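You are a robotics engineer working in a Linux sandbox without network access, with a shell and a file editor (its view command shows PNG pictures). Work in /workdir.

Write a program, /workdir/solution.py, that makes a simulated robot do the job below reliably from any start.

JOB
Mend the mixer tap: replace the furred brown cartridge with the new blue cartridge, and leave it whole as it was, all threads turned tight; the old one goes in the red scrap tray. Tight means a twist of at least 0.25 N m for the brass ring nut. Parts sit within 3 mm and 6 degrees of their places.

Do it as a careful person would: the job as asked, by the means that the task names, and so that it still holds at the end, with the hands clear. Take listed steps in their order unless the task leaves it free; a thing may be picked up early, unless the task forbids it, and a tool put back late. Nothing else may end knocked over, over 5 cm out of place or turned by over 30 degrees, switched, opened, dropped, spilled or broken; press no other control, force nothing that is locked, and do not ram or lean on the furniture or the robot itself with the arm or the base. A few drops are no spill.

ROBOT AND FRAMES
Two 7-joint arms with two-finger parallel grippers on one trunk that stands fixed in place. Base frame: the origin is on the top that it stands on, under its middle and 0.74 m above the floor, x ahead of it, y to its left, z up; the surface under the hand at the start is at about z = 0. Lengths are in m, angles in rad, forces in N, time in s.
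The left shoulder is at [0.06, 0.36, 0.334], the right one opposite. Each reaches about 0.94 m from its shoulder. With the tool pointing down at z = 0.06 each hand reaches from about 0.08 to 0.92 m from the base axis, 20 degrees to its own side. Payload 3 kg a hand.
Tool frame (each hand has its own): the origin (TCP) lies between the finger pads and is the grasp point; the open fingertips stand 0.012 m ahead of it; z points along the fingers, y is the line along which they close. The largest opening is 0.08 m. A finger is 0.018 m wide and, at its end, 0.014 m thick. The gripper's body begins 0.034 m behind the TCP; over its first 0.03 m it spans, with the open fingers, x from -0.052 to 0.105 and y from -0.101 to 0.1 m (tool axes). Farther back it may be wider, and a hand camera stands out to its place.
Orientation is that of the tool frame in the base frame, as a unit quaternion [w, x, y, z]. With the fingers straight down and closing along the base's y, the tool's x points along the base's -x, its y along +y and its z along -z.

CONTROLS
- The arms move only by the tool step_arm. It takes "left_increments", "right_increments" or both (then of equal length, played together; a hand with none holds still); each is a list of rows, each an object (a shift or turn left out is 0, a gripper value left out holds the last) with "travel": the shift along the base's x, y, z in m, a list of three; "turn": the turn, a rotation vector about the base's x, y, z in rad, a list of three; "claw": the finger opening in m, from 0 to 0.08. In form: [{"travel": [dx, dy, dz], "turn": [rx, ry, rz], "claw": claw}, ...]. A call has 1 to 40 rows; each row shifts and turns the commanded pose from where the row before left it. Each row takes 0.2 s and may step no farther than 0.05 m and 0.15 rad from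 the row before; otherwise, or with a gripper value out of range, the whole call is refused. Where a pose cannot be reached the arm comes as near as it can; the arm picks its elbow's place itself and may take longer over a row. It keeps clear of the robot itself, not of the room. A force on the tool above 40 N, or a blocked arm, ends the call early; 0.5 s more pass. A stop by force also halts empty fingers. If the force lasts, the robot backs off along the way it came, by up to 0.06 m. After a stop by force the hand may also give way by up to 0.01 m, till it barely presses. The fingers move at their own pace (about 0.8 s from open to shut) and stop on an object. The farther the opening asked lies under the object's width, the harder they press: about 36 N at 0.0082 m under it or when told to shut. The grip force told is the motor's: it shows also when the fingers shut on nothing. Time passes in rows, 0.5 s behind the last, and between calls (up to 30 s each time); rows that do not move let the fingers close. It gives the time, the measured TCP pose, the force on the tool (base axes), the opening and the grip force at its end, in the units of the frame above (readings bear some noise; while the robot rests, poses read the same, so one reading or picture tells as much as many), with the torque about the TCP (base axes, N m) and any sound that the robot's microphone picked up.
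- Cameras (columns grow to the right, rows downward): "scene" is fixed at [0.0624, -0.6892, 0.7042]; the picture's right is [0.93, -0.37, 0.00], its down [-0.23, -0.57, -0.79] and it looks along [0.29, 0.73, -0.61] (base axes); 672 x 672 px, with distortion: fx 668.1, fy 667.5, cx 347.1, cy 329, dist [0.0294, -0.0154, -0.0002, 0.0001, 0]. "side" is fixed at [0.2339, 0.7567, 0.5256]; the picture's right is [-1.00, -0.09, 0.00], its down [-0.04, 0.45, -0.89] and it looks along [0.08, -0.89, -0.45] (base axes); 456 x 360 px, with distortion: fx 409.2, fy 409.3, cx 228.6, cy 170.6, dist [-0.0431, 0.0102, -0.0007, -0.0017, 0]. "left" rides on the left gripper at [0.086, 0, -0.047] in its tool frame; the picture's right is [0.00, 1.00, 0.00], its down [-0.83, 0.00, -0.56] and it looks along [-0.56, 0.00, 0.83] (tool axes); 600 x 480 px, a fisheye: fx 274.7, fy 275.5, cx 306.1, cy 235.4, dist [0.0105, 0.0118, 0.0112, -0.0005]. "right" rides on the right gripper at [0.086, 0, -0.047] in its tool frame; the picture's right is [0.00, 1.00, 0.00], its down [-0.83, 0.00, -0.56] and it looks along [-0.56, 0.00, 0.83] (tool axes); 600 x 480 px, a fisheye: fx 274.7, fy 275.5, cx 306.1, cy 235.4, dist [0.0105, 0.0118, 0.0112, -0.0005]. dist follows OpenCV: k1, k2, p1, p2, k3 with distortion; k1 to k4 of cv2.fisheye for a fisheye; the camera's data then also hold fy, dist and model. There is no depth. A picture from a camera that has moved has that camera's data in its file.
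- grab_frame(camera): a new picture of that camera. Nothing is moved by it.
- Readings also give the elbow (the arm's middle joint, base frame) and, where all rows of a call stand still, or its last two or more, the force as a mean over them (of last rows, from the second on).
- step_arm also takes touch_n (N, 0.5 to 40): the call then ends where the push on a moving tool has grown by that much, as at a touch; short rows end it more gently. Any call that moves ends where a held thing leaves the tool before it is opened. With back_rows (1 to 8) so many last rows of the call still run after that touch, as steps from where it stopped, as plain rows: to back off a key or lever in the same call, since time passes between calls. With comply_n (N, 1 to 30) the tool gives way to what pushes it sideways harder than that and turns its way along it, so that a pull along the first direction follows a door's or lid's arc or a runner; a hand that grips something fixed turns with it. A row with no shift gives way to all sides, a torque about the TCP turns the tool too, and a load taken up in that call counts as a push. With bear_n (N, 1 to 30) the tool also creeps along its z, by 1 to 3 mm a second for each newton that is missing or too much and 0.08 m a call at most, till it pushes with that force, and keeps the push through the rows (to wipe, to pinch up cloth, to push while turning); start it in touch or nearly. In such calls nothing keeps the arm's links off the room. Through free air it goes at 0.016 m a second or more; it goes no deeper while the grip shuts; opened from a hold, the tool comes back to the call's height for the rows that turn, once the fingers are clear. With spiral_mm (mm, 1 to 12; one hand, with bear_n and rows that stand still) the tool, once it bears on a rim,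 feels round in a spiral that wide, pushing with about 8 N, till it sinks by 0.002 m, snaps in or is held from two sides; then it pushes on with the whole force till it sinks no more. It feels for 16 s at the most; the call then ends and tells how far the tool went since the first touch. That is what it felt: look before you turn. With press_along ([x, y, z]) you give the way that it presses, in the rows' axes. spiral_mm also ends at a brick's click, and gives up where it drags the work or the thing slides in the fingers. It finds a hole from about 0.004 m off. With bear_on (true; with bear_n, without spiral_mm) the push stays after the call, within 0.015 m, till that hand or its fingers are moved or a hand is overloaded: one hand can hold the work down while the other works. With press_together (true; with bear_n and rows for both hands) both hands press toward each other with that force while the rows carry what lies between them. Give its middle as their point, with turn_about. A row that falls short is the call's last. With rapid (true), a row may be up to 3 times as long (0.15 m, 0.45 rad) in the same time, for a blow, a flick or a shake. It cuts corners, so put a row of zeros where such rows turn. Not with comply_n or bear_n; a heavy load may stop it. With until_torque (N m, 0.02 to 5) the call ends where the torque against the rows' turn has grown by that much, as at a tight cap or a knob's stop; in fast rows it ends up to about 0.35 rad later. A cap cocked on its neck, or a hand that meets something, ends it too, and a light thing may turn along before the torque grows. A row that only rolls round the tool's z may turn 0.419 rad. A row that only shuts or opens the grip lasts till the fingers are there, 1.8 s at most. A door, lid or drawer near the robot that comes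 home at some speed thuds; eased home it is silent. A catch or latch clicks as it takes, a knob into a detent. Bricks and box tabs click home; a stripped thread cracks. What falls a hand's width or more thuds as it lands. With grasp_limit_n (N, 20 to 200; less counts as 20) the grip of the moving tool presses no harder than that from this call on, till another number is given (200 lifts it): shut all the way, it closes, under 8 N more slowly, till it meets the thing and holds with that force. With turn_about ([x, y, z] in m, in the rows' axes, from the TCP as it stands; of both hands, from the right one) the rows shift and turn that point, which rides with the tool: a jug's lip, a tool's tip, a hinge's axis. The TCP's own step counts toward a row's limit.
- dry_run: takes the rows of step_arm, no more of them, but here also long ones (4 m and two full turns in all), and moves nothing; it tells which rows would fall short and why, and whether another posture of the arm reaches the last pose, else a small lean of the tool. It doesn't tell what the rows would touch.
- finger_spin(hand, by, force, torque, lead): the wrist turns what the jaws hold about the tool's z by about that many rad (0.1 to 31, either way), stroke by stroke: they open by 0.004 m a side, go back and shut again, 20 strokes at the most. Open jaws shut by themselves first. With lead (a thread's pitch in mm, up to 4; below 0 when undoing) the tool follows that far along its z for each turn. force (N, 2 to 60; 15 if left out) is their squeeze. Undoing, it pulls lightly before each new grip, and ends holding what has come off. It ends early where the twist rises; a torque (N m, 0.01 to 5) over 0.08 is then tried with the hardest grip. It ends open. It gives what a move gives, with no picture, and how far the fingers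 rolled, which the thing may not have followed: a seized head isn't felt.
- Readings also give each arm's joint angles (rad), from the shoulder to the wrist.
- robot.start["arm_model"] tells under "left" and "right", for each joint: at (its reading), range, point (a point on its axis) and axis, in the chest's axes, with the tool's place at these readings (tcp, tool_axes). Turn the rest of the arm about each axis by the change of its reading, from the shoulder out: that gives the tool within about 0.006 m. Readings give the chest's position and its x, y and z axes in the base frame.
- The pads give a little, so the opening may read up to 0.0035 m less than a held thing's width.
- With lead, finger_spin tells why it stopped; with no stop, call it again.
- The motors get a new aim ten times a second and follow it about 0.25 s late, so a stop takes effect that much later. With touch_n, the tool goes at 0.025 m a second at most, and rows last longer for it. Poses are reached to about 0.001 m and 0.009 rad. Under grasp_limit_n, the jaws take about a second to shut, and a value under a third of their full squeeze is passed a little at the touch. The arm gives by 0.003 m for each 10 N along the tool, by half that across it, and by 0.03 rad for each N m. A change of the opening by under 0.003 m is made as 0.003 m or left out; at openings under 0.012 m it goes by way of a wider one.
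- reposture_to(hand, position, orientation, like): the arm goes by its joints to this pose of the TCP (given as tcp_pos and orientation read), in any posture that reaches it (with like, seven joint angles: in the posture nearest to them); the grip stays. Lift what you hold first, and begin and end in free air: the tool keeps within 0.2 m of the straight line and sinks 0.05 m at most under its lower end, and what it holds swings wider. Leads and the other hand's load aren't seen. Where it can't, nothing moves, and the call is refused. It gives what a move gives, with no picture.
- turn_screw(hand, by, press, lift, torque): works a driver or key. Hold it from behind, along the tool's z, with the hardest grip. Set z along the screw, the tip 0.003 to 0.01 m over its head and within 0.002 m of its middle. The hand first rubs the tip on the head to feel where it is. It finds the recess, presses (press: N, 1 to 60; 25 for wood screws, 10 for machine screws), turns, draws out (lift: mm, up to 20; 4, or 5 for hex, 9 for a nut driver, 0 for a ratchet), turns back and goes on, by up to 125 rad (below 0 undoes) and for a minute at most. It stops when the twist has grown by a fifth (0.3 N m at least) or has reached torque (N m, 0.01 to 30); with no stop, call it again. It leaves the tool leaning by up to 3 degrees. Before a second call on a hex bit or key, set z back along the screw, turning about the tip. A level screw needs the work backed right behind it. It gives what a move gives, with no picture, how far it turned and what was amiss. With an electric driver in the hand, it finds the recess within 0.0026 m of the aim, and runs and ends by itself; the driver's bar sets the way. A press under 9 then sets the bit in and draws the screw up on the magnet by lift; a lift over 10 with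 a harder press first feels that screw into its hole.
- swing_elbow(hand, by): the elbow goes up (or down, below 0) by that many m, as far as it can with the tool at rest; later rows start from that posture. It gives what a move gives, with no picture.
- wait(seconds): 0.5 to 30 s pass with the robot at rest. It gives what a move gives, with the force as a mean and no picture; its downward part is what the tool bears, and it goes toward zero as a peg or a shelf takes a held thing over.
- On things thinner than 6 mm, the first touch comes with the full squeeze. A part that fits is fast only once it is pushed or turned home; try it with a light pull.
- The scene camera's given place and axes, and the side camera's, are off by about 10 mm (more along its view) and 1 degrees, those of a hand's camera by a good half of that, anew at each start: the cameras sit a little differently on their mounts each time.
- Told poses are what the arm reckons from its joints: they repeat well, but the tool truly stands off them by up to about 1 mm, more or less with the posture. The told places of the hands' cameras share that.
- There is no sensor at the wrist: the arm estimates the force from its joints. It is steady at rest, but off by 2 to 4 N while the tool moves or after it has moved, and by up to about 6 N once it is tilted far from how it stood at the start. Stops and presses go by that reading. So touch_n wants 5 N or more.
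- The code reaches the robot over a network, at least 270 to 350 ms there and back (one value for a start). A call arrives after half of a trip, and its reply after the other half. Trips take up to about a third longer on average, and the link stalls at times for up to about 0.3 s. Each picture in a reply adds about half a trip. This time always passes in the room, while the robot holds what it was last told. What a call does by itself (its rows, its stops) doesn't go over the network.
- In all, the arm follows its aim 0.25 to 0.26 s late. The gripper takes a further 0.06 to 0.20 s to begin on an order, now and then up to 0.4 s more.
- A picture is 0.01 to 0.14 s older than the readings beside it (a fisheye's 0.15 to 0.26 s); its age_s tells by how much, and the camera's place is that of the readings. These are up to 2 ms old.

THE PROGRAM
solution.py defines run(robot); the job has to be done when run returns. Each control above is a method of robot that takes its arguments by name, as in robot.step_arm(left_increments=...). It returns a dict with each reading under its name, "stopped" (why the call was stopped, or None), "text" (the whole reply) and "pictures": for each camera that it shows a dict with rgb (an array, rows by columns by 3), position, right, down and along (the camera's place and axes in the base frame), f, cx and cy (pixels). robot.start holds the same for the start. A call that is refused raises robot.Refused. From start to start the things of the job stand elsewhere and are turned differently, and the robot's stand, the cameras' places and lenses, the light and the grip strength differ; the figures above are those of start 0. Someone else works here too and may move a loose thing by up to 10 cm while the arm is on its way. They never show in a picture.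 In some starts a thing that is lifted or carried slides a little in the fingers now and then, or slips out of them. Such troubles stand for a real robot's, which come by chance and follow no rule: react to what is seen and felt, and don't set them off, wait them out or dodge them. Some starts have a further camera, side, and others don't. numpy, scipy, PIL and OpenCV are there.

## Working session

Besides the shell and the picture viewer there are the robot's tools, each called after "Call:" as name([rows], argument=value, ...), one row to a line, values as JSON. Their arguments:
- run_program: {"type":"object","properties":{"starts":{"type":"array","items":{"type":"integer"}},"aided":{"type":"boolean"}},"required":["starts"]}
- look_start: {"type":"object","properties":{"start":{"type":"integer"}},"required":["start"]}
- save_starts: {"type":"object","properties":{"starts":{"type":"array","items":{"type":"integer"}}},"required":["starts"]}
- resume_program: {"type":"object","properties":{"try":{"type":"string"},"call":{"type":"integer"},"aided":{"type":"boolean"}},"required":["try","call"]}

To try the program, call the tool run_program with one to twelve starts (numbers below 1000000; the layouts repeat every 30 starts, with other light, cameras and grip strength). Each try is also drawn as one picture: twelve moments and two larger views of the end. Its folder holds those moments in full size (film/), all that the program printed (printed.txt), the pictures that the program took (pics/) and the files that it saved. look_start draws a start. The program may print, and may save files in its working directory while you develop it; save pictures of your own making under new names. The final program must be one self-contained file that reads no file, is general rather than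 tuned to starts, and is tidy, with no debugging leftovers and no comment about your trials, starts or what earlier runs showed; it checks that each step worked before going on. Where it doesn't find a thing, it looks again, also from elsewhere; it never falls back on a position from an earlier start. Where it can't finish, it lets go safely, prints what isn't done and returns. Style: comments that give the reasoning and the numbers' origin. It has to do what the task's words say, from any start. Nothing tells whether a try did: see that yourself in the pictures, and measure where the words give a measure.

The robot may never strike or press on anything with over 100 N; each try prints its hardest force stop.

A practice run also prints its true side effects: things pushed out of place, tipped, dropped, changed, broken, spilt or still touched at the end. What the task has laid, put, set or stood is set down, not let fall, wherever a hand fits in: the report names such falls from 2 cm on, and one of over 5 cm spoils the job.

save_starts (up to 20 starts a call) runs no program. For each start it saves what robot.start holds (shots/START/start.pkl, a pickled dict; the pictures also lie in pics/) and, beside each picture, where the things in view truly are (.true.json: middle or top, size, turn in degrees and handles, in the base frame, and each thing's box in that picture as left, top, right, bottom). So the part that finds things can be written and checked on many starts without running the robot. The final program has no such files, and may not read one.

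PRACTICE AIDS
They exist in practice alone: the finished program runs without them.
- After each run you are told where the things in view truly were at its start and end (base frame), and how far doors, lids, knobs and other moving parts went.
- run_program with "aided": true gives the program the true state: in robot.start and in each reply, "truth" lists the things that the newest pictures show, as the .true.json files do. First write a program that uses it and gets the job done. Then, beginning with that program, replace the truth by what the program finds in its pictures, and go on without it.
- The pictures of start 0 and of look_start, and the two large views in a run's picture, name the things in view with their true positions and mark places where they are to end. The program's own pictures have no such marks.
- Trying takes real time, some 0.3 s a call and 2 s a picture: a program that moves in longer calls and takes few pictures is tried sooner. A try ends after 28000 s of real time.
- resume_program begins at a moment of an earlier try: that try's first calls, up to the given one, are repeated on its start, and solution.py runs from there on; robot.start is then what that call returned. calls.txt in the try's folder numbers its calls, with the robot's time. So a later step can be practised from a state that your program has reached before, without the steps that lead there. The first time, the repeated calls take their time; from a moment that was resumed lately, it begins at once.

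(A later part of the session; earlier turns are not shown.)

```bash
cd /workdir/dev; wc -l src/*.py; cat src/p8_job.py
```

```text
   13 src/p0_head.py
   67 src/p1_geometry.py
  142 src/p2_shapes.py
  208 src/p3_view.py
  191 src/p4_survey.py
  112 src/p5_find.py
  185 src/p6_arm.py
  264 src/p7_scout.py
  512 src/p8_job.py
 1694 total
# --------------------------------------------------------------------------------------------
# The job
# --------------------------------------------------------------------------------------------

PITCH = 1.5 * MM    # of the nut's thread, which is 3.3 turns long
STROKE = 216 * DEG  # of the wrist, about the middle of its range
TILTS = np.arange(-35, 61, 5) * DEG  # beyond these the camera or the palm would meet the table


def usual_tilt(part):
    """The red tray stands so near the shoulder that only a tilted hand gets into it."""
    return 22 * DEG if part is OLD else 0.0


def skew(part, held):
    """By how much the axis of a part held like this differs from that in its usual grip."""
    return float(np.arccos(np.clip(held[:3, 2] @ tool_at((0, 0, 0), 0, usual_tilt(part))[2, :3], -1, 1)))


def opening_for(width):
    return min(width + 0.022, 0.08)


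def grasps(part, pose):
    """Tool poses whose fingers close on the part and keep off the rest of it, each with the width there."""
    standing, on_side = pose[2, 2] > 0.7, abs(pose[2, 2]) < 0.7
    both_ways = np.array([0, np.pi])
    if on_side:
        yaws = heading(pose[:3, 2]) + both_ways
    elif part is LEVER:  # upside down, it has to be turned about the length of its arm
        yaws = heading(pose[:3, 0]) + both_ways + (0 if standing else np.pi / 2)
    else:
        yaws = heading(pose[:3, 0]) + np.arange(0, 360, 10) * DEG
    # A fallen lever is taken by its very foot, and with the tips alone so that the foot can come down first.
    holds = [(carry(pose, (part.grip if standing else part.low_grip) * UP), yaws, part.width,
              7 if part is LEVER and not standing else 0)]
    if part is LEVER:  # where its hub is hemmed in, it can be moved by its arm, which is 15 x 6 mm
        holds += [(carry(pose, np.array([x, 0, 0.019])) + 2 * MM * UP, heading(pose[:3, 0]) + both_ways,
                   0.006 if on_side else 0.015, 0) for x in (0.04, 0.06, 0.08)]
    points = carry(pose, part.points)
    for place, yaws, width, least in holds:
        for tool in (tool_at(place, yaw, tilt) for yaw in yaws for tilt in TILTS):
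            for back in np.arange(least, 9) * MM:  # ever shallower, till palm and fingertips are clear
                shallow = tool @ frame(-back * UP)
                x, y, z = carry(inverse(shallow), points).T
                fouled = part is LEVER and ((abs(y) > width / 2 + 4 * MM) & (abs(x) < 0.0105) & (z < 0.0135)).any()
                tips = carry(shallow, finger_points(0))[:, 2].min()
                if not fouled and z.min() > -0.031 and tips > points[:, 2].min() + 2 * MM:
                    yield shallow, width
                    break


def stances(part, held):
    """Tool poses that put a part held like this on a level top at the origin, each with how awkward that is.

    Best is a lean from which it rights itself (squat parts tip at about 45 degrees, a cartridge
    at 30), next one from which it rolls on its side. The lower its middle, the less it falls.
    """
    level = np.arctan2(-held[0, 2], -held[2, 2])  # the tilt at which the part is upright
    for tilt in TILTS + (level + 2.5 * DEG) % (5 * DEG) - 2.5 * DEG:
        tool = tool_at((0, 0, 0), 0, tilt)
        pose = tool @ held
        lowest = min(carry(where, points)[:, 2].min() - gap for where, points, gap in (
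            (pose, part.points, 0), (tool, finger_points(0), 2 * MM), (tool, HAND, 4 * MM)))
        lean = np.arccos(np.clip(pose[2, 2], -1, 1))
        rights_itself = lean < (35 if part.width > 0.6 * part.points[:, 2].max() else 20) * DEG
        awkward = 3 * lean if rights_itself else 6 + 3 * abs(lean - np.pi / 2) + 4 * (lean > 115 * DEG)
        yield (shifted(tool, -pose[:3, 3] * (1, 1, 0) - lowest * UP),
               awkward + 100 * (carry(pose, part.middle)[2] - lowest))


class Job(Scout):
    setbacks = 0  # in the present step

    # ---- taking and leaving ----

    def lower_round(self, part, tool, pose, width):
        """Brings the open fingers from the standoff round the part at that pose and shuts them."""
        self.arm.settle(tool @ frame(-0.035 * UP))
        self.misses.append(tool)
        if self.arm.feel(0.035 * tool[:3, 2], push=10):
            raise Trouble(f'the fingers met something at the {part.name}')
        self.arm.grip(width)
        self.misses.pop()
        self.held = inverse(tool) @ pose

    def release(self, part, opening=None):
        self.lying[part], self.held = self.arm.pose @ self.held, None
        self.arm.open(opening or opening_for(part.width))

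    def cheapest(self, options, complaint):
        """Of options (cost, tool pose, detail), the pose and detail of the cheapest that is possible."""
        options = sorted(options, key=lambda option: option[0])
        best = self.first_possible(tool for _, tool, _ in options)
        if best is None:
            raise Trouble(complaint)
        log('cheapest', next(round(c, 2) for c, t, w in options if t is best), 'tilt', round(np.arcsin(best[2, 0]) / DEG))
        return next((tool, detail) for _, tool, detail in options if tool is best)

    def best_grasp(self, part):
        """The grip that is nearest to the usual one, or best for standing the part up, and leaves the hand room."""
        pose, options = self.lying[part], []
        for tool, width in grasps(part, pose):
            if not self.arm.reaches(tool):
                continue
            held = inverse(tool) @ pose
            cost = 5 * self.crowding(tool, opening_for(width), but=part) + 8 * (width != part.width)
            cost += 3 * skew(part, held) if pose[2, 2] > 0.7 else min(awkward for _, awkward in stances(part, held))
            # What was in the way before is passed best with the fingers closing another way.
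            cost += sum(4 * (miss[:3, 1] @ tool[:3, 1]) ** 4 + 2 * np.allclose(miss, tool, atol=0.15)
                        for miss in self.misses if apart(miss[:3, 3], tool[:3, 3]) < 0.015)
            if part in (NEW, LEVER) and pose[2, 2] > 0.7:  # the camera should see the lug or arm
                cost += 0.5 * abs(lean_and_yaw(inverse(held))[1]) + 7 * (not self.arm.reaches(self.seat(part) @ inverse(held)))
            else:
                cost += 0.2 * abs(wrap(lean_and_yaw(tool)[1] - np.pi))
            options.append((cost, tool, width))
        return self.cheapest(options, f'the {part.name} is out of reach')

    def pick_up(self, part):
        """Grips a loose part. A last look from close by shows whether it has been moved meanwhile."""
        before = self.lying[part]
        tool, width = self.best_grasp(part)
        log('grasp', width, 'skew', round(skew(part, inverse(tool) @ before) / DEG))
        self.travel(tool @ frame(-STANDOFF * UP), opening_for(width))
        if not self.see_part(part, self.arm.look()):
            raise Trouble(f'the {part.name} is no longer where it was')
        pose, middle = self.lying[part], carry(before, part.middle)
        yaw = heading((pose[:3, :3] @ before[:3, :3].T)[:, 0])
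        self.lower_round(part, shifted(turned(tool, yaw * UP, middle), carry(pose, part.middle) - middle), pose, width)
        del self.lying[part]
        if self.on_tap(pose):
            self.draw_up(part)
        else:
            self.arm.move(self.arm.aim @ frame(-STANDOFF * UP))  # back along the way that is known to be free

    def fetch(self, part):
        """Ends with a loose part in its usual grip. A fallen one is stood up a quarter turn at a time."""
        for turns in range(6):
            middle = carry(self.lying[part], part.middle)
            if self.setbacks or turns or not self.see_part(part, self.look_over(middle)):
                self.search(part, middle)
            pose = self.lying[part]
            if part is NUT and self.on_tap(pose) and pose[2, 3] < NUT.seat + 0.008:
                del self.lying[NUT]
                return self.unscrew(at_least=0)
            self.pick_up(part)
            if skew(part, self.held) < 35 * DEG and pose[2, 2] > 0.7 and self.arm.holding == part.width:
                return
            self.park(part)
        raise Trouble(f'the {part.name} does not stand up')

    def take(self, part):
        """Ends with the part in the fingers, be it from its seat or from wherever it lies."""
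        if part in self.lying:
            self.fetch(part)
        elif self.held is None and part is NUT:
            self.unscrew()
        elif self.held is None:
            self.pull_off(part)

    def parking(self):
        """Spots on the bare top in easy reach, 4 cm apart; first the one that leaves the hand the most room."""
        spots = Table.PLANE[::2, ::2].reshape(-1, 3)

        def distance(point):
            return np.hypot(*(spots - point)[:, :2].T)

        gaps = [1.6 * self.table.free(spots)]
        gaps += [distance(carry(self.tap, np.array([x, 0, 0]))) - 0.05 for x in (0, 0.09, 0.17)]
        gaps += [distance(carry(pose, np.array([x, 0, 0]))) for other, pose in self.lying.items()
                 for x in ((0, 0.07) if other is LEVER else (0,))]
        if self.tray is not None:
            gaps.append(1.6 * (distance(self.tray) - 0.08))
        score = (3 * np.minimum(np.min(gaps, 0), 0.11) + 1.3 * np.minimum(self.table.room(spots), 0.2)
                 - 0.1 * distance(self.tap[:3, 3]))
        handy = ((abs(distance(self.arm.shoulder) - 0.5) < 0.18) & (distance(self.idle_arm.shoulder) > 0.42)
                 & (spots[:, 0] > 0.26))
        chosen = []
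        while handy.any() and len(chosen) < 8:
            chosen.append(spots[handy][score[handy].argmax()])
            handy &= (distance(chosen[-1]) > 0.04) & (np.min(gaps, 0) > 0.06)
        return chosen

    def placing(self, part, spots):
        """The spot, and the tool's pose there, to stand the held part on, or else to lay it on its side."""
        options = []
        for stance, awkward in sorted(stances(part, self.held), key=lambda option: option[1])[:8]:
            for (rank, spot), yaw in itertools.product(enumerate(spots), np.arange(0, 360, 15) * DEG):
                tool = upright(*spot, yaw) @ stance
                if not self.arm.reaches(tool):
                    continue
                pose = tool @ self.held
                cost = awkward + 5 * self.crowding(tool, opening_for(part.width)) + 0.4 * rank + 0.2 * abs(yaw - np.pi)
                if part is LEVER:  # all of its arm has to be over bare wood
                    cost += 100 * max(0.025 - self.table.free(carry(pose, part.points)).min(), 0)
                if pose[2, 2] < 0.7:  # the next grip leans toward its head, and needs room and reach for that
                    after = tool_at(spot + 0.02 * UP, heading(pose[:3, 2]), -20 * DEG)
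                    cost += 3 * self.crowding(after, opening_for(part.width)) + 3 * (not self.arm.reaches(after))
                options.append((cost, tool, spot))
        return self.cheapest(options, f'there is no way to set the {part.name} down')

    def set_down(self, part, spots):
        """Lowers the held part by feel till it bears on one of the spots, lets go and backs off."""
        tool, spot = self.placing(part, spots)
        pose = tool @ self.held
        log('placing', spot, 'lean', round(np.arccos(min(pose[2, 2], 1)) / DEG))
        self.travel(shifted(tool, 0.035 * UP))
        self.see_held(part, self.arm.look())
        planned, tool = tool[2, 3], pose @ inverse(self.held)
        low, high = sorted((planned, tool[2, 3]))  # it may have slid or only seem to, so feel for both heights
        self.arm.move(shifted(tool, (high + 0.025 - tool[2, 3]) * UP))
        if not self.arm.feel((low - high - 0.04) * UP, push=7) or self.arm.place[2] > high + 0.012:
            self.table.mark_taken(spot)
            raise Trouble(f'the {part.name} did not come down on the bare top')
        self.release(part)
        if pose[2, 2] > 0.8:
            self.lying[part] = upright(*self.lying[part][:2, 3], spot[2], heading(pose[:3, 0])) @ part.rests[0]
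        if part is DOME:
            self.shake_off(part)
        self.arm.move(self.arm.aim @ frame(-STANDOFF * UP))
        self.see_part(part, self.arm.look(), drag=15)

    def shake_off(self, part):
        """The thin dome can cling to a pad as the fingers open. A short lift shows it, a push frees it."""
        down, pose = self.arm.aim, self.lying[part]
        for _ in range(8):
            self.arm.move(shifted(down, 0.012 * UP))
            view = self.arm.look()
            shifts = spread((view.tool[:3, 0], -2, 2, 1), (view.tool[:3, 1], -14, 14, 1))
            left, lifted = (scan(view, part.shape, shifted(pose, rise * UP), shifts).max() for rise in (0, 0.012))
            log('shake', round(left, 2), round(lifted, 2))
            if left > lifted:
                return
            self.arm.move(down)
            self.arm.press(10, lift=0.004)
            self.arm.play([{'claw': 0.0}, {}])
            self.arm.open(opening_for(part.width))

    def park(self, part):
        self.set_down(part, self.parking())

    # ---- taking the tap apart ----

    def hover_over_tap(self, plan, opening=None):
        """Goes to the pose that plan gives for the tap as it stands. Returns the view from there."""
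        for _ in range(4):
            self.travel(plan(), opening)
            view = self.arm.look()
            if self.see_tap(view):
                return view
        raise Trouble('the tap does not stay in place')

    def pull_off(self, part):
        """Grips a part that is pushed onto or into the tap and draws it straight up."""
        spins = (0, 180) if part is LEVER else sorted(range(-180, 180, 30), key=lambda spin: abs(spin + 60))
        grasp = self.first_possible(self.seat(part) @ tool_at(part.grip * UP, spin * DEG, usual_tilt(part)) for spin in spins)
        if grasp is None:
            raise Trouble(f'the {part.name} is out of reach')
        grasp = inverse(self.tap) @ grasp
        self.hover_over_tap(lambda: self.tap @ grasp @ frame(-STANDOFF * UP), opening_for(part.width))
        self.lower_round(part, self.tap @ grasp, self.seat(part), part.width)
        self.draw_up(part)

    def draw_up(self, part):
        """Lifts the held part clear of the tap's mouth, by no more force than a push fit takes."""
        rise = part.mouth + 0.005 - (self.arm.pose @ self.held)[2, 3]
        if rise > 0 and self.arm.feel(rise * UP, push=25):
            self.release(part)
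            raise Trouble(f'the {part.name} does not come off')

    def nut_grip(self, roll, rise=0.0):
        place = self.tap[:3, 3] + (NUT.seat + NUT.grip + 0.001 + rise) * UP  # 1 mm more keeps the palm off the stem
        return tool_at(place, self.arm.middle_yaw(place) + roll)

    def regrip_nut(self, roll, rise=0.0):
        """Lets go, rolls the wrist back and centres the open fingers on the nut."""
        self.release(NUT, NUT.width + 0.012)
        self.arm.spin(roll - self.arm.roll(self.arm.aim))
        self.arm.settle(self.nut_grip(roll, rise))

    def grip_nut(self):
        self.arm.grip(NUT.width)
        self.held = frame(NUT.grip * UP) @ FINGERS_DOWN
        del self.lying[NUT]

    def stroke(self, way, **options):
        """One stroke on the gripped nut: way 1 undoes, -1 does up. Returns the turns made."""
        before = self.arm.roll(self.arm.pose)
        self.arm.play([{'travel': [0, 0, way * PITCH * STROKE / (2 * np.pi)]}])  # the thread's rise, given in advance
        self.arm.spin(way * STROKE / 2 - self.arm.roll(self.arm.aim), **options)
        return abs(self.arm.roll(self.arm.pose) - before) / (2 * np.pi)

    def unscrew(self, at_least=3.5):
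        """Undoes the nut; after so many turns, a light pull after each stroke tells whether it is free."""
        self.hover_over_tap(lambda: shifted(self.nut_grip(-STROKE / 2), STANDOFF * UP), opening_for(NUT.width))
        self.lower_round(NUT, self.nut_grip(-STROKE / 2), self.seat(NUT), NUT.width)
        turns = 0.0
        for _ in range(12):
            turns += self.stroke(1)
            if turns > at_least and not self.arm.feel(0.01 * UP, push=7, pace=1.5 * MM):
                return self.draw_up(NUT)
            self.regrip_nut(-STROKE / 2, min(turns + 0.6, 3.3) * PITCH - 0.001)
            self.grip_nut()
        self.release(NUT)
        raise Trouble('the ring nut does not come off')

    def lay_aside(self, part):
        self.take(part)
        self.park(part)

    def scrap(self, part):
        if self.setbacks > 2 and part in self.lying and self.is_scrapped():
            return  # it has slipped into the tray, and lies too close to the rim to be gripped
        self.take(part)
        self.see_tray()
        out = (self.tray - self.arm.shoulder) * (1, 1, 0)
        distance = np.linalg.norm(out)
        self.set_down(part, [self.tray + out / distance * np.clip(0.235 - distance, 0, 0.03) + 0.004 * UP])
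        if not self.is_scrapped():
            raise Trouble('the old cartridge is not in the red tray')

    def is_scrapped(self):
        """The tray is 0.13 m square, so within 5.5 cm of its middle the cartridge is inside the rim."""
        view = self.see_tray()
        return self.see_part(OLD, view) and apart(carry(self.lying[OLD], OLD.middle), self.tray) < 0.055

    def recheck_scrap(self, part):
        if self.setbacks:
            self.scrap(part)
        elif not self.is_scrapped():
            raise Trouble('the old cartridge is no longer in the red tray')

    # ---- putting it together ----

    def offer(self, part, height):
        """The tool's pose with the held part's foot at this height on the tap's axis."""
        pose = shifted(self.seat(part), (height - part.seat) * UP)
        tool = pose @ inverse(self.held)
        if part.key is None:  # any way round will do
            yaw = self.arm.middle_yaw(self.tap[:3, 3]) - 60 * DEG
            tool = pose @ upright(0, 0, 0, yaw - lean_and_yaw(tool)[1]) @ inverse(self.held)
        return tool

    def has_entered(self, part):
        return (self.arm.pose @ self.held)[2, 3] < (part.seat + part.mouth) / 2

    def insert(self, part):
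        """Lowers the held part onto its seat by feel. It is measured in the fingers just before."""
        for attempt in range(3):
            view = self.hover_over_tap(lambda: self.offer(part, 0.195))
            self.see_held(part, view)
            lug = lug_shows([view], view.tool @ self.held) if part is NEW else None
            if skew(part, self.held) > 40 * DEG or lug is not None and lug < SEEN:
                break
            self.arm.settle(self.offer(part, part.mouth + 0.006))
            view = self.arm.look()
            if not self.see_tap(view):
                continue
            self.see_held(part, view)
            self.arm.settle(self.offer(part, part.mouth + 0.003))
            self.arm.sounds = ''
            self.arm.feel(-(part.mouth - part.seat + 0.009) * UP, pace=2.5 * MM)
            log('foot', part.name, (self.arm.pose @ self.held)[2, 3] - part.seat)
            if attempt and not self.has_entered(part):
                self.coax(part)
            if self.has_entered(part):
                return
            self.draw_up(part)
        self.park(part)
        raise Trouble(f'the {part.name} does not go in')

    def coax(self, part):
        """Feels round for the mouth, or turns to and fro for the key, under a light push."""
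        if (self.arm.pose @ self.held)[2, 3] > part.mouth - 0.004:
            self.arm.press(8, spiral_mm=3)
        if part.key is not None and not self.has_entered(part):
            step = 2.5 * DEG
            self.arm.press(6, [{'turn': [0, 0, way * step]} for way in [1] * 5 + [-1] * 10 + [1] * 5])
        self.arm.feel(-0.02 * UP, pace=2.5 * MM)
        log('coaxed', part.name, (self.arm.pose @ self.held)[2, 3] - part.seat)

    def nut_is_tight(self):
        """Turns the nut on in small steps and reads the twist at rest, against that of the empty hand."""
        def twists(count):
            readings = []
            for _ in range(count):
                self.arm.spin(-0.05)
                readings.append(self.arm.twist)
            return np.array(readings)

        self.regrip_nut(0.5)
        idle = twists(5)
        self.grip_nut()
        loaded = twists(12)
        log('twist', idle, loaded)
        return np.sort(loaded)[-2] - np.median(idle) > 0.3  # the job asks for 0.25 N m

    def screw_down(self):
        turns = 0.0
        for _ in range(14):
            self.regrip_nut(STROKE / 2, max(3.3 - turns, 0) * PITCH / 2)
            self.grip_nut()
            made = self.stroke(-1, until_torque=0.45)
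            turns += made
            log('turns', turns)
            if (turns > 2.8 or made < 0.15) and self.nut_is_tight():
                return
        self.release(NUT)
        raise Trouble('the ring nut does not get tight')

    def snap_home(self, part):
        """Presses a push fit home with the fingertips: a grip would loosen it again as it opens."""
        tips = part.seat + part.points[:, 2].max() + 0.012
        above = tool_at(self.tap[:3, 3] + (tips + 0.012) * UP, lean_and_yaw(self.arm.aim)[1])
        self.arm.settle(above)
        self.arm.open(0.026 if part is DOME else 0.0)  # on the dome, the fingers straddle the stem
        for force in (28, 30, 28, 30, 30):  # the lever takes about 25 N, the dome 20
            self.arm.feel(-0.018 * UP, pace=2.5 * MM)
            self.arm.press(force, lift=0.022)  # briskly, as the side load would loosen it on a slow way off
            log('pressed', part.name, self.arm.place[2] - tips, self.arm.sounds)
            self.arm.move(above)
            if self.arm.sounds.rfind('snap') > self.arm.sounds.rfind('pop'):
                return
        raise Trouble(f'the {part.name} does not snap home')

    def fit(self, part):
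        self.take(part)
        self.insert(part)
        if part is NUT:
            self.screw_down()
        else:
            self.arm.press(10)
        self.release(part)
        self.arm.move(self.arm.aim @ frame(-0.035 * UP))
        if part in (DOME, LEVER):
            self.snap_home(part)
        self.check_seat(part)
        del self.lying[part]

    def check_seat(self, part):
        view = self.hover_over_tap(lambda: shifted(self.arm.aim, (part.seat + part.grip + STANDOFF - self.arm.aim[2, 3]) * UP), 0.08)
        rises = spread((UP, -4, 30, 0.5))
        scores = scan(view, part.shape, self.seat(part), rises, self.screens())
        log('seat', part.name, rises[scores.argmax(), 2], round(scores.max(), 2), pose=shifted(self.seat(part), rises[scores.argmax()]), part=part)
        if rises[scores.argmax(), 2] > 3 * MM or scores.max() < SEEN / 2:
            raise Trouble(f'the {part.name} does not sit in its place')

    # ---- the whole job ----

    def prepare(self, spare):
        """Nothing is taken apart before the tap and the spare have been found."""
        views = self.survey()
        spots = [spot for view in views for spot in blue_spots(view, self.table.grey) if self.table.room(spot) > 0]
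        self.search(spare, spots[0] if spots else self.tap[:3, 3] * (1, 1, 0))

    def back_off(self, part):
        """After trouble: notes where a lost part was last, and gets the hand clear of things."""
        cornered = self.arm.fell_short
        if self.arm.holding is None:
            if self.held is not None:
                self.lying[part], self.held = self.arm.pose @ self.held, None
            if self.arm.place[2] < CRUISE - 0.01:
                self.arm.feel(-0.04 * self.arm.aim[:3, 2], push=20)
        elif self.on_tap(self.arm.pose @ self.held):
            self.draw_up(part)
        if cornered:  # the robot's own body is in the way; there is most room well in front of it
            self.arm.feel(0.03 * toward(heading((0.4, -0.1, 0) - self.arm.place)) + 0.01 * UP, push=20)

    def persist(self, step, part):
        """Runs a step till it works. After any trouble it begins again with a new look for the part."""
        for self.setbacks in range(8):
            try:
                if self.setbacks:
                    self.back_off(part)
                return step(part)
            except Trouble as trouble:
                print(f'Setback: {trouble}.')
                log('TROUBLE', trouble)
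        raise Lost('trying again has not helped')

    def let_go(self, part):
        """Sets down what is held, on a free spot or else by feel right below, and takes the hand up."""
        if self.arm.holding is not None and self.setbacks > 3:
            self.arm.feel(-0.3 * UP)
            self.release(part)
        elif self.arm.holding is not None:
            self.park(part)
        self.back_off(part)
        self.arm.move(self.route(self.arm.aim)[0])


def run(robot):
    job = Job(robot)
    steps = [('find the tap and the new cartridge', job.prepare, NEW),
             ('take off the lever', job.lay_aside, LEVER),
             ('take off the dome', job.lay_aside, DOME),
             ('unscrew the ring nut', job.lay_aside, NUT),
             ('put the old cartridge in the red tray', job.scrap, OLD),
             ('fit the new cartridge', job.fit, NEW),
             ('screw the ring nut tight', job.fit, NUT),
             ('fit the dome', job.fit, DOME),
             ('fit the lever', job.fit, LEVER),
             ('see that the old cartridge is still in the tray', job.recheck_scrap, OLD)]
    for index, (_, step, part) in enumerate(steps):
        try:
            job.persist(step, part)
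        except Lost as reason:
            print(f'Giving up: {reason}. Not done:', '; '.join(text for text, _, _ in steps[index:]) + '.')
            with contextlib.suppress(Lost):
                job.persist(job.let_go, part)
            return
    print('The tap is mended.')
```

```bash
cd /workdir/dev; cat src/p0_head.py src/p1_geometry.py src/p2_shapes.py src/p5_find.py
```

```text
"""Mends the mixer tap: the furred cartridge goes into the red tray, the blue one into the tap.

The right arm does all the work and sees by its hand's camera alone.
 1. It finds the tap by its granite slab, corrects the camera's mount on the slab's speckles,
    maps the free table top, and finds the red tray and the blue cartridge.
 2. It takes off lever, dome and ring nut, stands each on a free spot, and sets the old
    cartridge down in the red tray.
 3. It puts in the new cartridge with its lug in the slot, screws the nut down till the measured
    twist is enough, and presses dome and lever home till they snap.
Parts are found by fitting the edges of their shapes to the pictures: before each grip, in the
fingers before each fitting, and once more on their seats. A step that fails begins again with a
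new look, so a part that has been moved or has slipped is searched for and taken up again.
"""
import contextlib
import itertools

import cv2
import numpy as np
from scipy.optimize import least_squares
from scipy.spatial.transform import Rotation

MM = 0.001
DEG = np.pi / 180
UP = np.array([0.0, 0.0, 1.0])


# --------------------------------------------------------------------------------------------
# Frames. A pose is a 4 x 4 matrix; lengths are in m and angles in rad unless MM or DEG says so.
# --------------------------------------------------------------------------------------------

def frame(place=(0, 0, 0), turn=(0, 0, 0)):
    pose = np.eye(4)
    pose[:3, :3] = Rotation.from_rotvec(turn).as_matrix()
    pose[:3, 3] = place
    return pose


def upright(x, y, z=0.0, yaw=0.0):
    return frame((x, y, z), (0, 0, yaw))


def carry(pose, points):
    return points @ pose[:3, :3].T + pose[:3, 3]


def inverse(pose):
    return np.linalg.inv(pose)


def shifted(pose, shift):
    return frame(shift) @ pose


def turned(pose, turn, about):
    """The pose after a turn (base axes) about a point."""
    return frame(about, turn) @ frame(-about) @ pose


def heading(vector):
    return float(np.arctan2(vector[1], vector[0]))


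def toward(angle):
    return np.array([np.cos(angle), np.sin(angle), 0.0])


def wrap(angle):
    return (angle + np.pi) % (2 * np.pi) - np.pi


def apart(a, b):
    """Distance of two points as seen from above."""
    return float(np.hypot(a[0] - b[0], a[1] - b[1]))


def grid(xs, ys, z):
    x, y = np.meshgrid(xs, ys)
    return np.stack([x, y, np.full_like(x, z)], -1)


# --------------------------------------------------------------------------------------------
# Shapes. Each has its origin at the foot of its axis and x toward its arm, lug or spout.
# --------------------------------------------------------------------------------------------

class Shape:
    """A turned body with boxes on it, and the edges that it shows. Given in mm.

    profile: (radius, height) from the foot up; bore: the same for the hollow inside it.
    rings: (radius, height) of its circular edges. boxes: (x from, x to, half width, z from, z to).
    lines: further edges, as pairs of points. step: the spacing of the points on the edges.
    """

    def __init__(self, profile=(), bore=(), rings=(), boxes=(), lines=(), step=2.5):
        self.profile = np.array(profile, float).reshape(-1, 2) * MM
        self.bore = np.array(bore, float).reshape(-1, 2) * MM
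        self.boxes = np.array(boxes, float).reshape(-1, 5) * MM
        self.step = step * MM
        lines = [np.array(line, float) * MM for line in lines]
        for x0, x1, half, z0, z1 in self.boxes:
            corners = np.array([(x, y, z) for x in (x0, x1) for y in (-half, half) for z in (z0, z1)])
            lines += [corners[[i, i | bit]] for i in range(8) for bit in (1, 2, 4) if not i & bit]
        self.fixed = [self.along(*line) for line in lines]
        for radius, z in np.array(rings, float).reshape(-1, 2) * MM:
            a = np.linspace(0, 2 * np.pi, int(2 * np.pi * radius / self.step), endpoint=False)
            self.fixed.append(np.column_stack([radius * np.cos(a), radius * np.sin(a), z + 0 * a,
                                               -np.sin(a), np.cos(a), 0 * a]))

    def along(self, a, b):
        """Rows of (point, direction) along a straight edge."""
        length = np.linalg.norm(b - a)
        count = max(1, round(length / self.step))
        shares = (np.arange(count)[:, None] + 0.5) / count
        return np.hstack([a + shares * (b - a), np.tile((b - a) / length, (count, 1))])

    def contains(self, points, margin=0.0):
        x, y, z = np.moveaxis(points, -1, 0)
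        inside = np.zeros(x.shape, bool)
        if len(self.profile):
            radii, heights = self.profile.T
            inside |= ((z > heights[0] - margin) & (z < heights[-1] + margin)
                       & (np.hypot(x, y) < np.interp(z, heights, radii) + margin))
        for x0, x1, half, z0, z1 in self.boxes:
            inside |= ((x > x0 - margin) & (x < x1 + margin) & (abs(y) < half + margin)
                       & (z > z0 - margin) & (z < z1 + margin))
        return inside

    def hides(self, points, eye):
        """Which points this shape hides from the eye: each ray is walked for 15 cm."""
        rays = eye - points
        rays /= np.linalg.norm(rays, axis=1, keepdims=True)
        walk = points[:, None] + np.geomspace(1 * MM, 0.15, 26)[:, None] * rays[:, None]
        solid = self.contains(walk, -0.3 * MM)
        if len(self.bore):
            radii, heights = self.bore.T
            solid &= np.hypot(walk[..., 0], walk[..., 1]) > np.interp(walk[..., 2], heights, radii + 0.3 * MM)
        return solid.any(1)

    def edges(self, eye):
        """Points and directions of the edges seen from the eye, outlines of round walls included."""
        rows = list(self.fixed)
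        for (r0, z0), (r1, z1) in zip(self.profile, self.profile[1:]):
            graze = (r0 + (r1 - r0) * (eye[2] - z0) / max(z1 - z0, 1e-9)) / np.hypot(*eye[:2])
            if z1 - z0 > 5 * MM and abs(graze) < 1:
                for side in (-1, 1):
                    out = toward(heading(eye) + side * np.arccos(graze))
                    rows.append(self.along(r0 * out + z0 * UP, r1 * out + z1 * UP))
        rows = np.vstack(rows)
        rows = rows[~self.hides(rows[:, :3], eye)]
        return rows[:, :3], rows[:, 3:]


class Slab(Shape):
    """The granite plate. Only its outline against the wood is a usable edge."""

    def edges(self, eye):
        x0, x1, half, _, top = self.boxes[0]
        corners = np.array([(x0, -half, 0), (x1, -half, 0), (x1, half, 0), (x0, half, 0)])
        rows = []
        for a, b in zip(corners, np.roll(corners, -1, 0)):
            lift = top * UP * (np.cross(b - a, eye - a)[2] > 0)  # from outside, the foot's edge shows
            rows.append(self.along(a + lift, b + lift)[2:-2])
        rows = np.vstack(rows)
        return rows[:, :3], rows[:, 3:]


def circle(x, y, z, radius):
    corners = [(x, y, z) + radius * toward(angle) for angle in np.linspace(0, 2 * np.pi, 7)]
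    return list(zip(corners, corners[1:]))


class Part:
    """A loose part; heights are in mm, on its axis.

    width: across the fingers. grips: the TCP's height when it is taken standing and lying.
    seat: its foot's height above the table when fitted. mouth: that where it begins to engage.
    rests: its poses on a level top, as (turn in degrees, height of its origin); upright first.
    key: the way its x points when fitted, from the spout's; None if it is round.
    """

    def __init__(self, name, shape, width, grips, seat, mouth, rests, key=None):
        self.name, self.shape, self.key = name, shape, key
        self.width, self.grip, self.low_grip, self.seat, self.mouth = np.array([width, *grips, seat, mouth]) * MM
        self.rests = [frame(height * MM * UP, np.array(turn) * DEG) for turn, height in rests]
        self.points = np.vstack(shape.fixed)[:, :3]
        self.middle = (self.points.min(0) + self.points.max(0)) / 2


# All sizes were measured on this make of tap, by fitting these shapes to close views of it.
SLAB_TOP = 0.032
SLAB = Slab(boxes=[(-65, 150, 80, 0, 32)], step=4)
BODY = Shape(profile=[(27, 32), (27, 120), (22.5, 120.1), (22.5, 138)], boxes=[(0, 176, 14, 70, 128)])
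WHOLE_TAP = Shape(profile=[(30, 32), (30, 195)], boxes=[(0, 176, 14, 32, 128), (0, 92, 8, 128, 192)])

# The lever's arm has rounded edges, which show as double lines, and a red and a blue dot.
LEVER = Part('lever', Shape(profile=[(15.8, 0), (15.8, 22), (13.5, 24)], bore=[(5, 14), (-1, 14.1)],
                            rings=[(15.8, 0), (15.8, 22), (13.5, 24)], boxes=[(14, 92, 7.5, 16, 20.5)],
                            lines=[[(15, y, 22), (90, y, 22)] for y in (-5.6, 5.6)] + [[(90, -5.6, 22), (90, 5.6, 22)]]
                            + circle(26, 3, 22.4, 2.2) + circle(26, -3, 22.4, 2.2)),
             width=32, grips=(17, 1), seat=168, mouth=182, key=0.0,
             rests=[((0, 11, 0), 3), ((90, 4.2, -4.2), 16), ((-90, 4.2, 4.2), 16), ((180, 0, -2.4), 24)])
DOME = Part('dome', Shape(profile=[(28.5, 0), (28.3, 37.5), (19.9, 46)], bore=[(26.5, 37), (13, 44)],
                          rings=[(28.5, 0), (26.5, 0), (28, 37.5), (19.9, 46), (13, 46)]),
            width=56, grips=(32, 24), seat=120, mouth=156, rests=[((0, 0, 0), 0), ((0, 90, 0), 28), ((0, 180, 0), 46)])
NUT = Part('ring nut', Shape(profile=[(25.1, 0), (25.1, 27), (24.2, 28)], bore=[(22, 24), (12.1, 24.1)],
                             rings=[(25.1, 0), (22, 0), (25.1, 27), (24.2, 28), (12.1, 28)]),
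           width=50, grips=(23, 16), seat=128, mouth=152, rests=[((0, 0, 0), 0), ((0, 90, 0), 25), ((0, 180, 0), 28)])


def cartridge(name, band):
    """Body, collar, square stem, and the lug that has to enter the tap's slot."""
    shape = Shape(profile=[(17.7, 1.5), (17.7, 39.3), (11.6, 40), (11.6, 50)],
                  rings=[(17.7, 1.5), (17.7, 39.3), (11.6, 40), (10.6, 50), *band],
                  boxes=[(-4.8, 4.8, 4.8, 50, 69.5), (16.9, 20.9, 2.6, 8.7, 22.2)])
    return Part(name, shape, width=34, grips=(42, 35), seat=112, mouth=138, key=-90 * DEG,
                rests=[((0, 0, 0), 0), ((0, -90, 0), 17)])


OLD = cartridge('old cartridge', band=[])
NEW = cartridge('new cartridge', band=[(17.9, 7.2), (17.9, 10.8)])
LUG = Shape(boxes=[(17.9, 20.9, 2.6, 13, 22.2)], step=1)  # what shows of it above the white band


# --------------------------------------------------------------------------------------------
# Finding the parts
# --------------------------------------------------------------------------------------------

TILE = 0.06  # over this distance a part's outline only shifts in the picture


def spread(*spans):
    """All sums of steps; each span is (a direction, from, to, step), the last three in mm."""
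    shifts = np.zeros((1, 3))
    for way, low, high, step in spans:
        steps = np.arange(low, high + step / 2, step)[:, None] * MM * np.array(way)
        shifts = (shifts[:, None] + steps).reshape(-1, 3)
    return shifts


def level_spread(reach, step):
    return spread(((1, 0, 0), -reach, reach, step), ((0, 1, 0), -reach, reach, step))


def best_guesses(view, part, trials, behind, count):
    """The best few of the trials, each a pose and the shifts to try on it."""
    found = []
    for pose, shifts in trials:
        scores = scan(view, part.shape, pose, shifts, behind)
        found.append((scores.max(), frame(shifts[scores.argmax()]) @ pose))
    return [pose for _, pose in sorted(found, key=lambda guess: -guess[0])[:count]]


def best_fit(views, part, guesses, freedom, axes=None, behind=()):
    """The best of the guesses once each is refined, and its agreement."""
    fits = [refine(views, part.shape, guess, freedom, axes, reach=3, behind=behind) for guess in guesses]
    return max(fits, key=lambda fit: fit[1], default=(None, 0.0))


def looks_round(part, pose):
    return abs(pose[2, 2]) > 0.99 and part.key is None


def resting_trials(part, rest, around, reach, tap, allowed):
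    """Every way to lie in this rest, on the table or the slab, where allowed(points) holds."""
    shifts = level_spread(TILE / MM / 2, 2)
    tiles = np.arange(-round(reach / TILE), round(reach / TILE) + 1) * TILE
    yaws = [0.0] if looks_round(part, rest) else np.arange(0, 360, 5 if part is LEVER else 10) * DEG
    for tile in grid(around[0] + tiles, around[1] + tiles, 0).reshape(-1, 3):
        on_slab = SLAB.contains(carry(inverse(tap), tile + shifts + 0.01 * UP))
        free = allowed(tile + shifts)
        for height, where in ((0.0, free & ~on_slab), (SLAB_TOP, free & on_slab)):
            for yaw in yaws if where.any() else ():
                pose = upright(0, 0, height, yaw) @ rest
                yield frame(tile - carry(pose, part.middle) * (1, 1, 0)) @ pose, shifts[where]


def perched_trials(part, tap):
    """Every way to sit on the tap: home, part of the way in, or askew on its mouth."""
    shifts = spread(((1, 0, 0), -6, 6, 2), ((0, 1, 0), -6, 6, 2), (UP, 0, (part.mouth - part.seat) / MM + 4, 2))
    leans = [np.zeros(3)] + [12 * DEG * toward(way) for way in np.arange(0, 360, 60) * DEG]
    for yaw in [0.0] if part.key is None else np.arange(0, 360, 6) * DEG:
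        for lean in leans:
            yield tap @ frame(part.seat * UP, lean) @ upright(0, 0, 0, yaw), shifts


def find_near(view, part, pose, behind, drag=8):
    """Pose and agreement of a part that is thought to rest at this pose, within drag mm."""
    middle = carry(pose, part.middle)
    yaws = (0,) if looks_round(part, pose) else (-8, -4, 0, 4, 8)
    trials = [(turned(pose, yaw * DEG * UP, middle), level_spread(drag, 1)) for yaw in yaws]
    freedom = (3 * MM, 3 * MM, 0, 0, 0, 0.05 * (len(yaws) > 1))  # one view tells height and lean too poorly
    return best_fit([view], part, best_guesses(view, part, trials, behind, 2), freedom, behind=behind)


def find_held(view, part, held):
    """Pose (tool frame) and agreement of a held part. It can slide and turn only between the pads."""
    x, y, z = view.tool[:3, :3].T
    pose, freedom = view.tool @ held, (2 * MM, 1 * MM, 2 * MM, 0.015, 0.04, 0.04)
    trials = [(turned(pose @ upright(0, 0, 0, yaw * DEG), pitch * DEG * y, view.tool[:3, 3]),
               spread((x, -8, 8, 1), (z, -6, 10, 1)))
              for pitch in range(-18, 19, 3) for yaw in ((0,) if part.key is None else (-12, -6, 0, 6, 12))]
    same = best_fit([view], part, [pose], freedom, view.tool[:3, :3])
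    slid = best_fit([view], part, best_guesses(view, part, trials, (), 4), freedom, view.tool[:3, :3])
    pose, agreement = slid if slid[1] > 1.08 * same[1] else same  # a slide has to be plain to see
    return inverse(view.tool) @ pose, agreement


def blueness(view, points, grey):
    """Blue over red as a logarithm, against the grey stone's: about 1 on the new cartridge."""
    pixels = view.pixels(points)
    return (grey.sum() - sample(view.tints.sum(2), pixels)) * sample(view.clear, pixels)


def right_colour(views, part, pose, grey):
    """The two cartridges differ only in colour: the blue one reads 0.3 and more, the brown -0.2."""
    blue = max(np.percentile(blueness(view, carry(pose, 0.7 * part.points), grey), 70) for view in views)
    return (blue > 0.2) == (part is NEW) or part not in (OLD, NEW)


def lug_shows(views, pose):
    """The agreement of the lug's edges: about 0.4 if it is there, 0 if not, None if no view faces it."""
    facing = [view for view in views if abs(heading(carry(inverse(pose), view.eye()))) < 50 * DEG]
    return max((view.agreement(*view.outline(LUG, pose @ upright(0, 0, 0, yaw))[1:]).mean()
                for view in facing for yaw in np.arange(-6, 7, 2) * DEG), default=None)


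def blue_spots(view, grey):
    """Middles of the deep blue patches, largest first, if they were at the cartridge's height."""
    plane = grid(np.arange(0.05, 0.8, 2 * MM), np.arange(-0.7, 0.6, 2 * MM), 0.03)
    blue = (blueness(view, plane, grey) > 0.6).astype(np.uint8)
    _, _, stats, middles = cv2.connectedComponentsWithStats(cv2.dilate(blue, np.ones((5, 5))))
    areas = stats[:, cv2.CC_STAT_AREA] * (2 * MM) ** 2
    return [plane[0, 0] + 2 * MM * np.array([*middles[i], 0]) for i in np.argsort(-areas) if 7e-4 < areas[i] < 6e-3]
```

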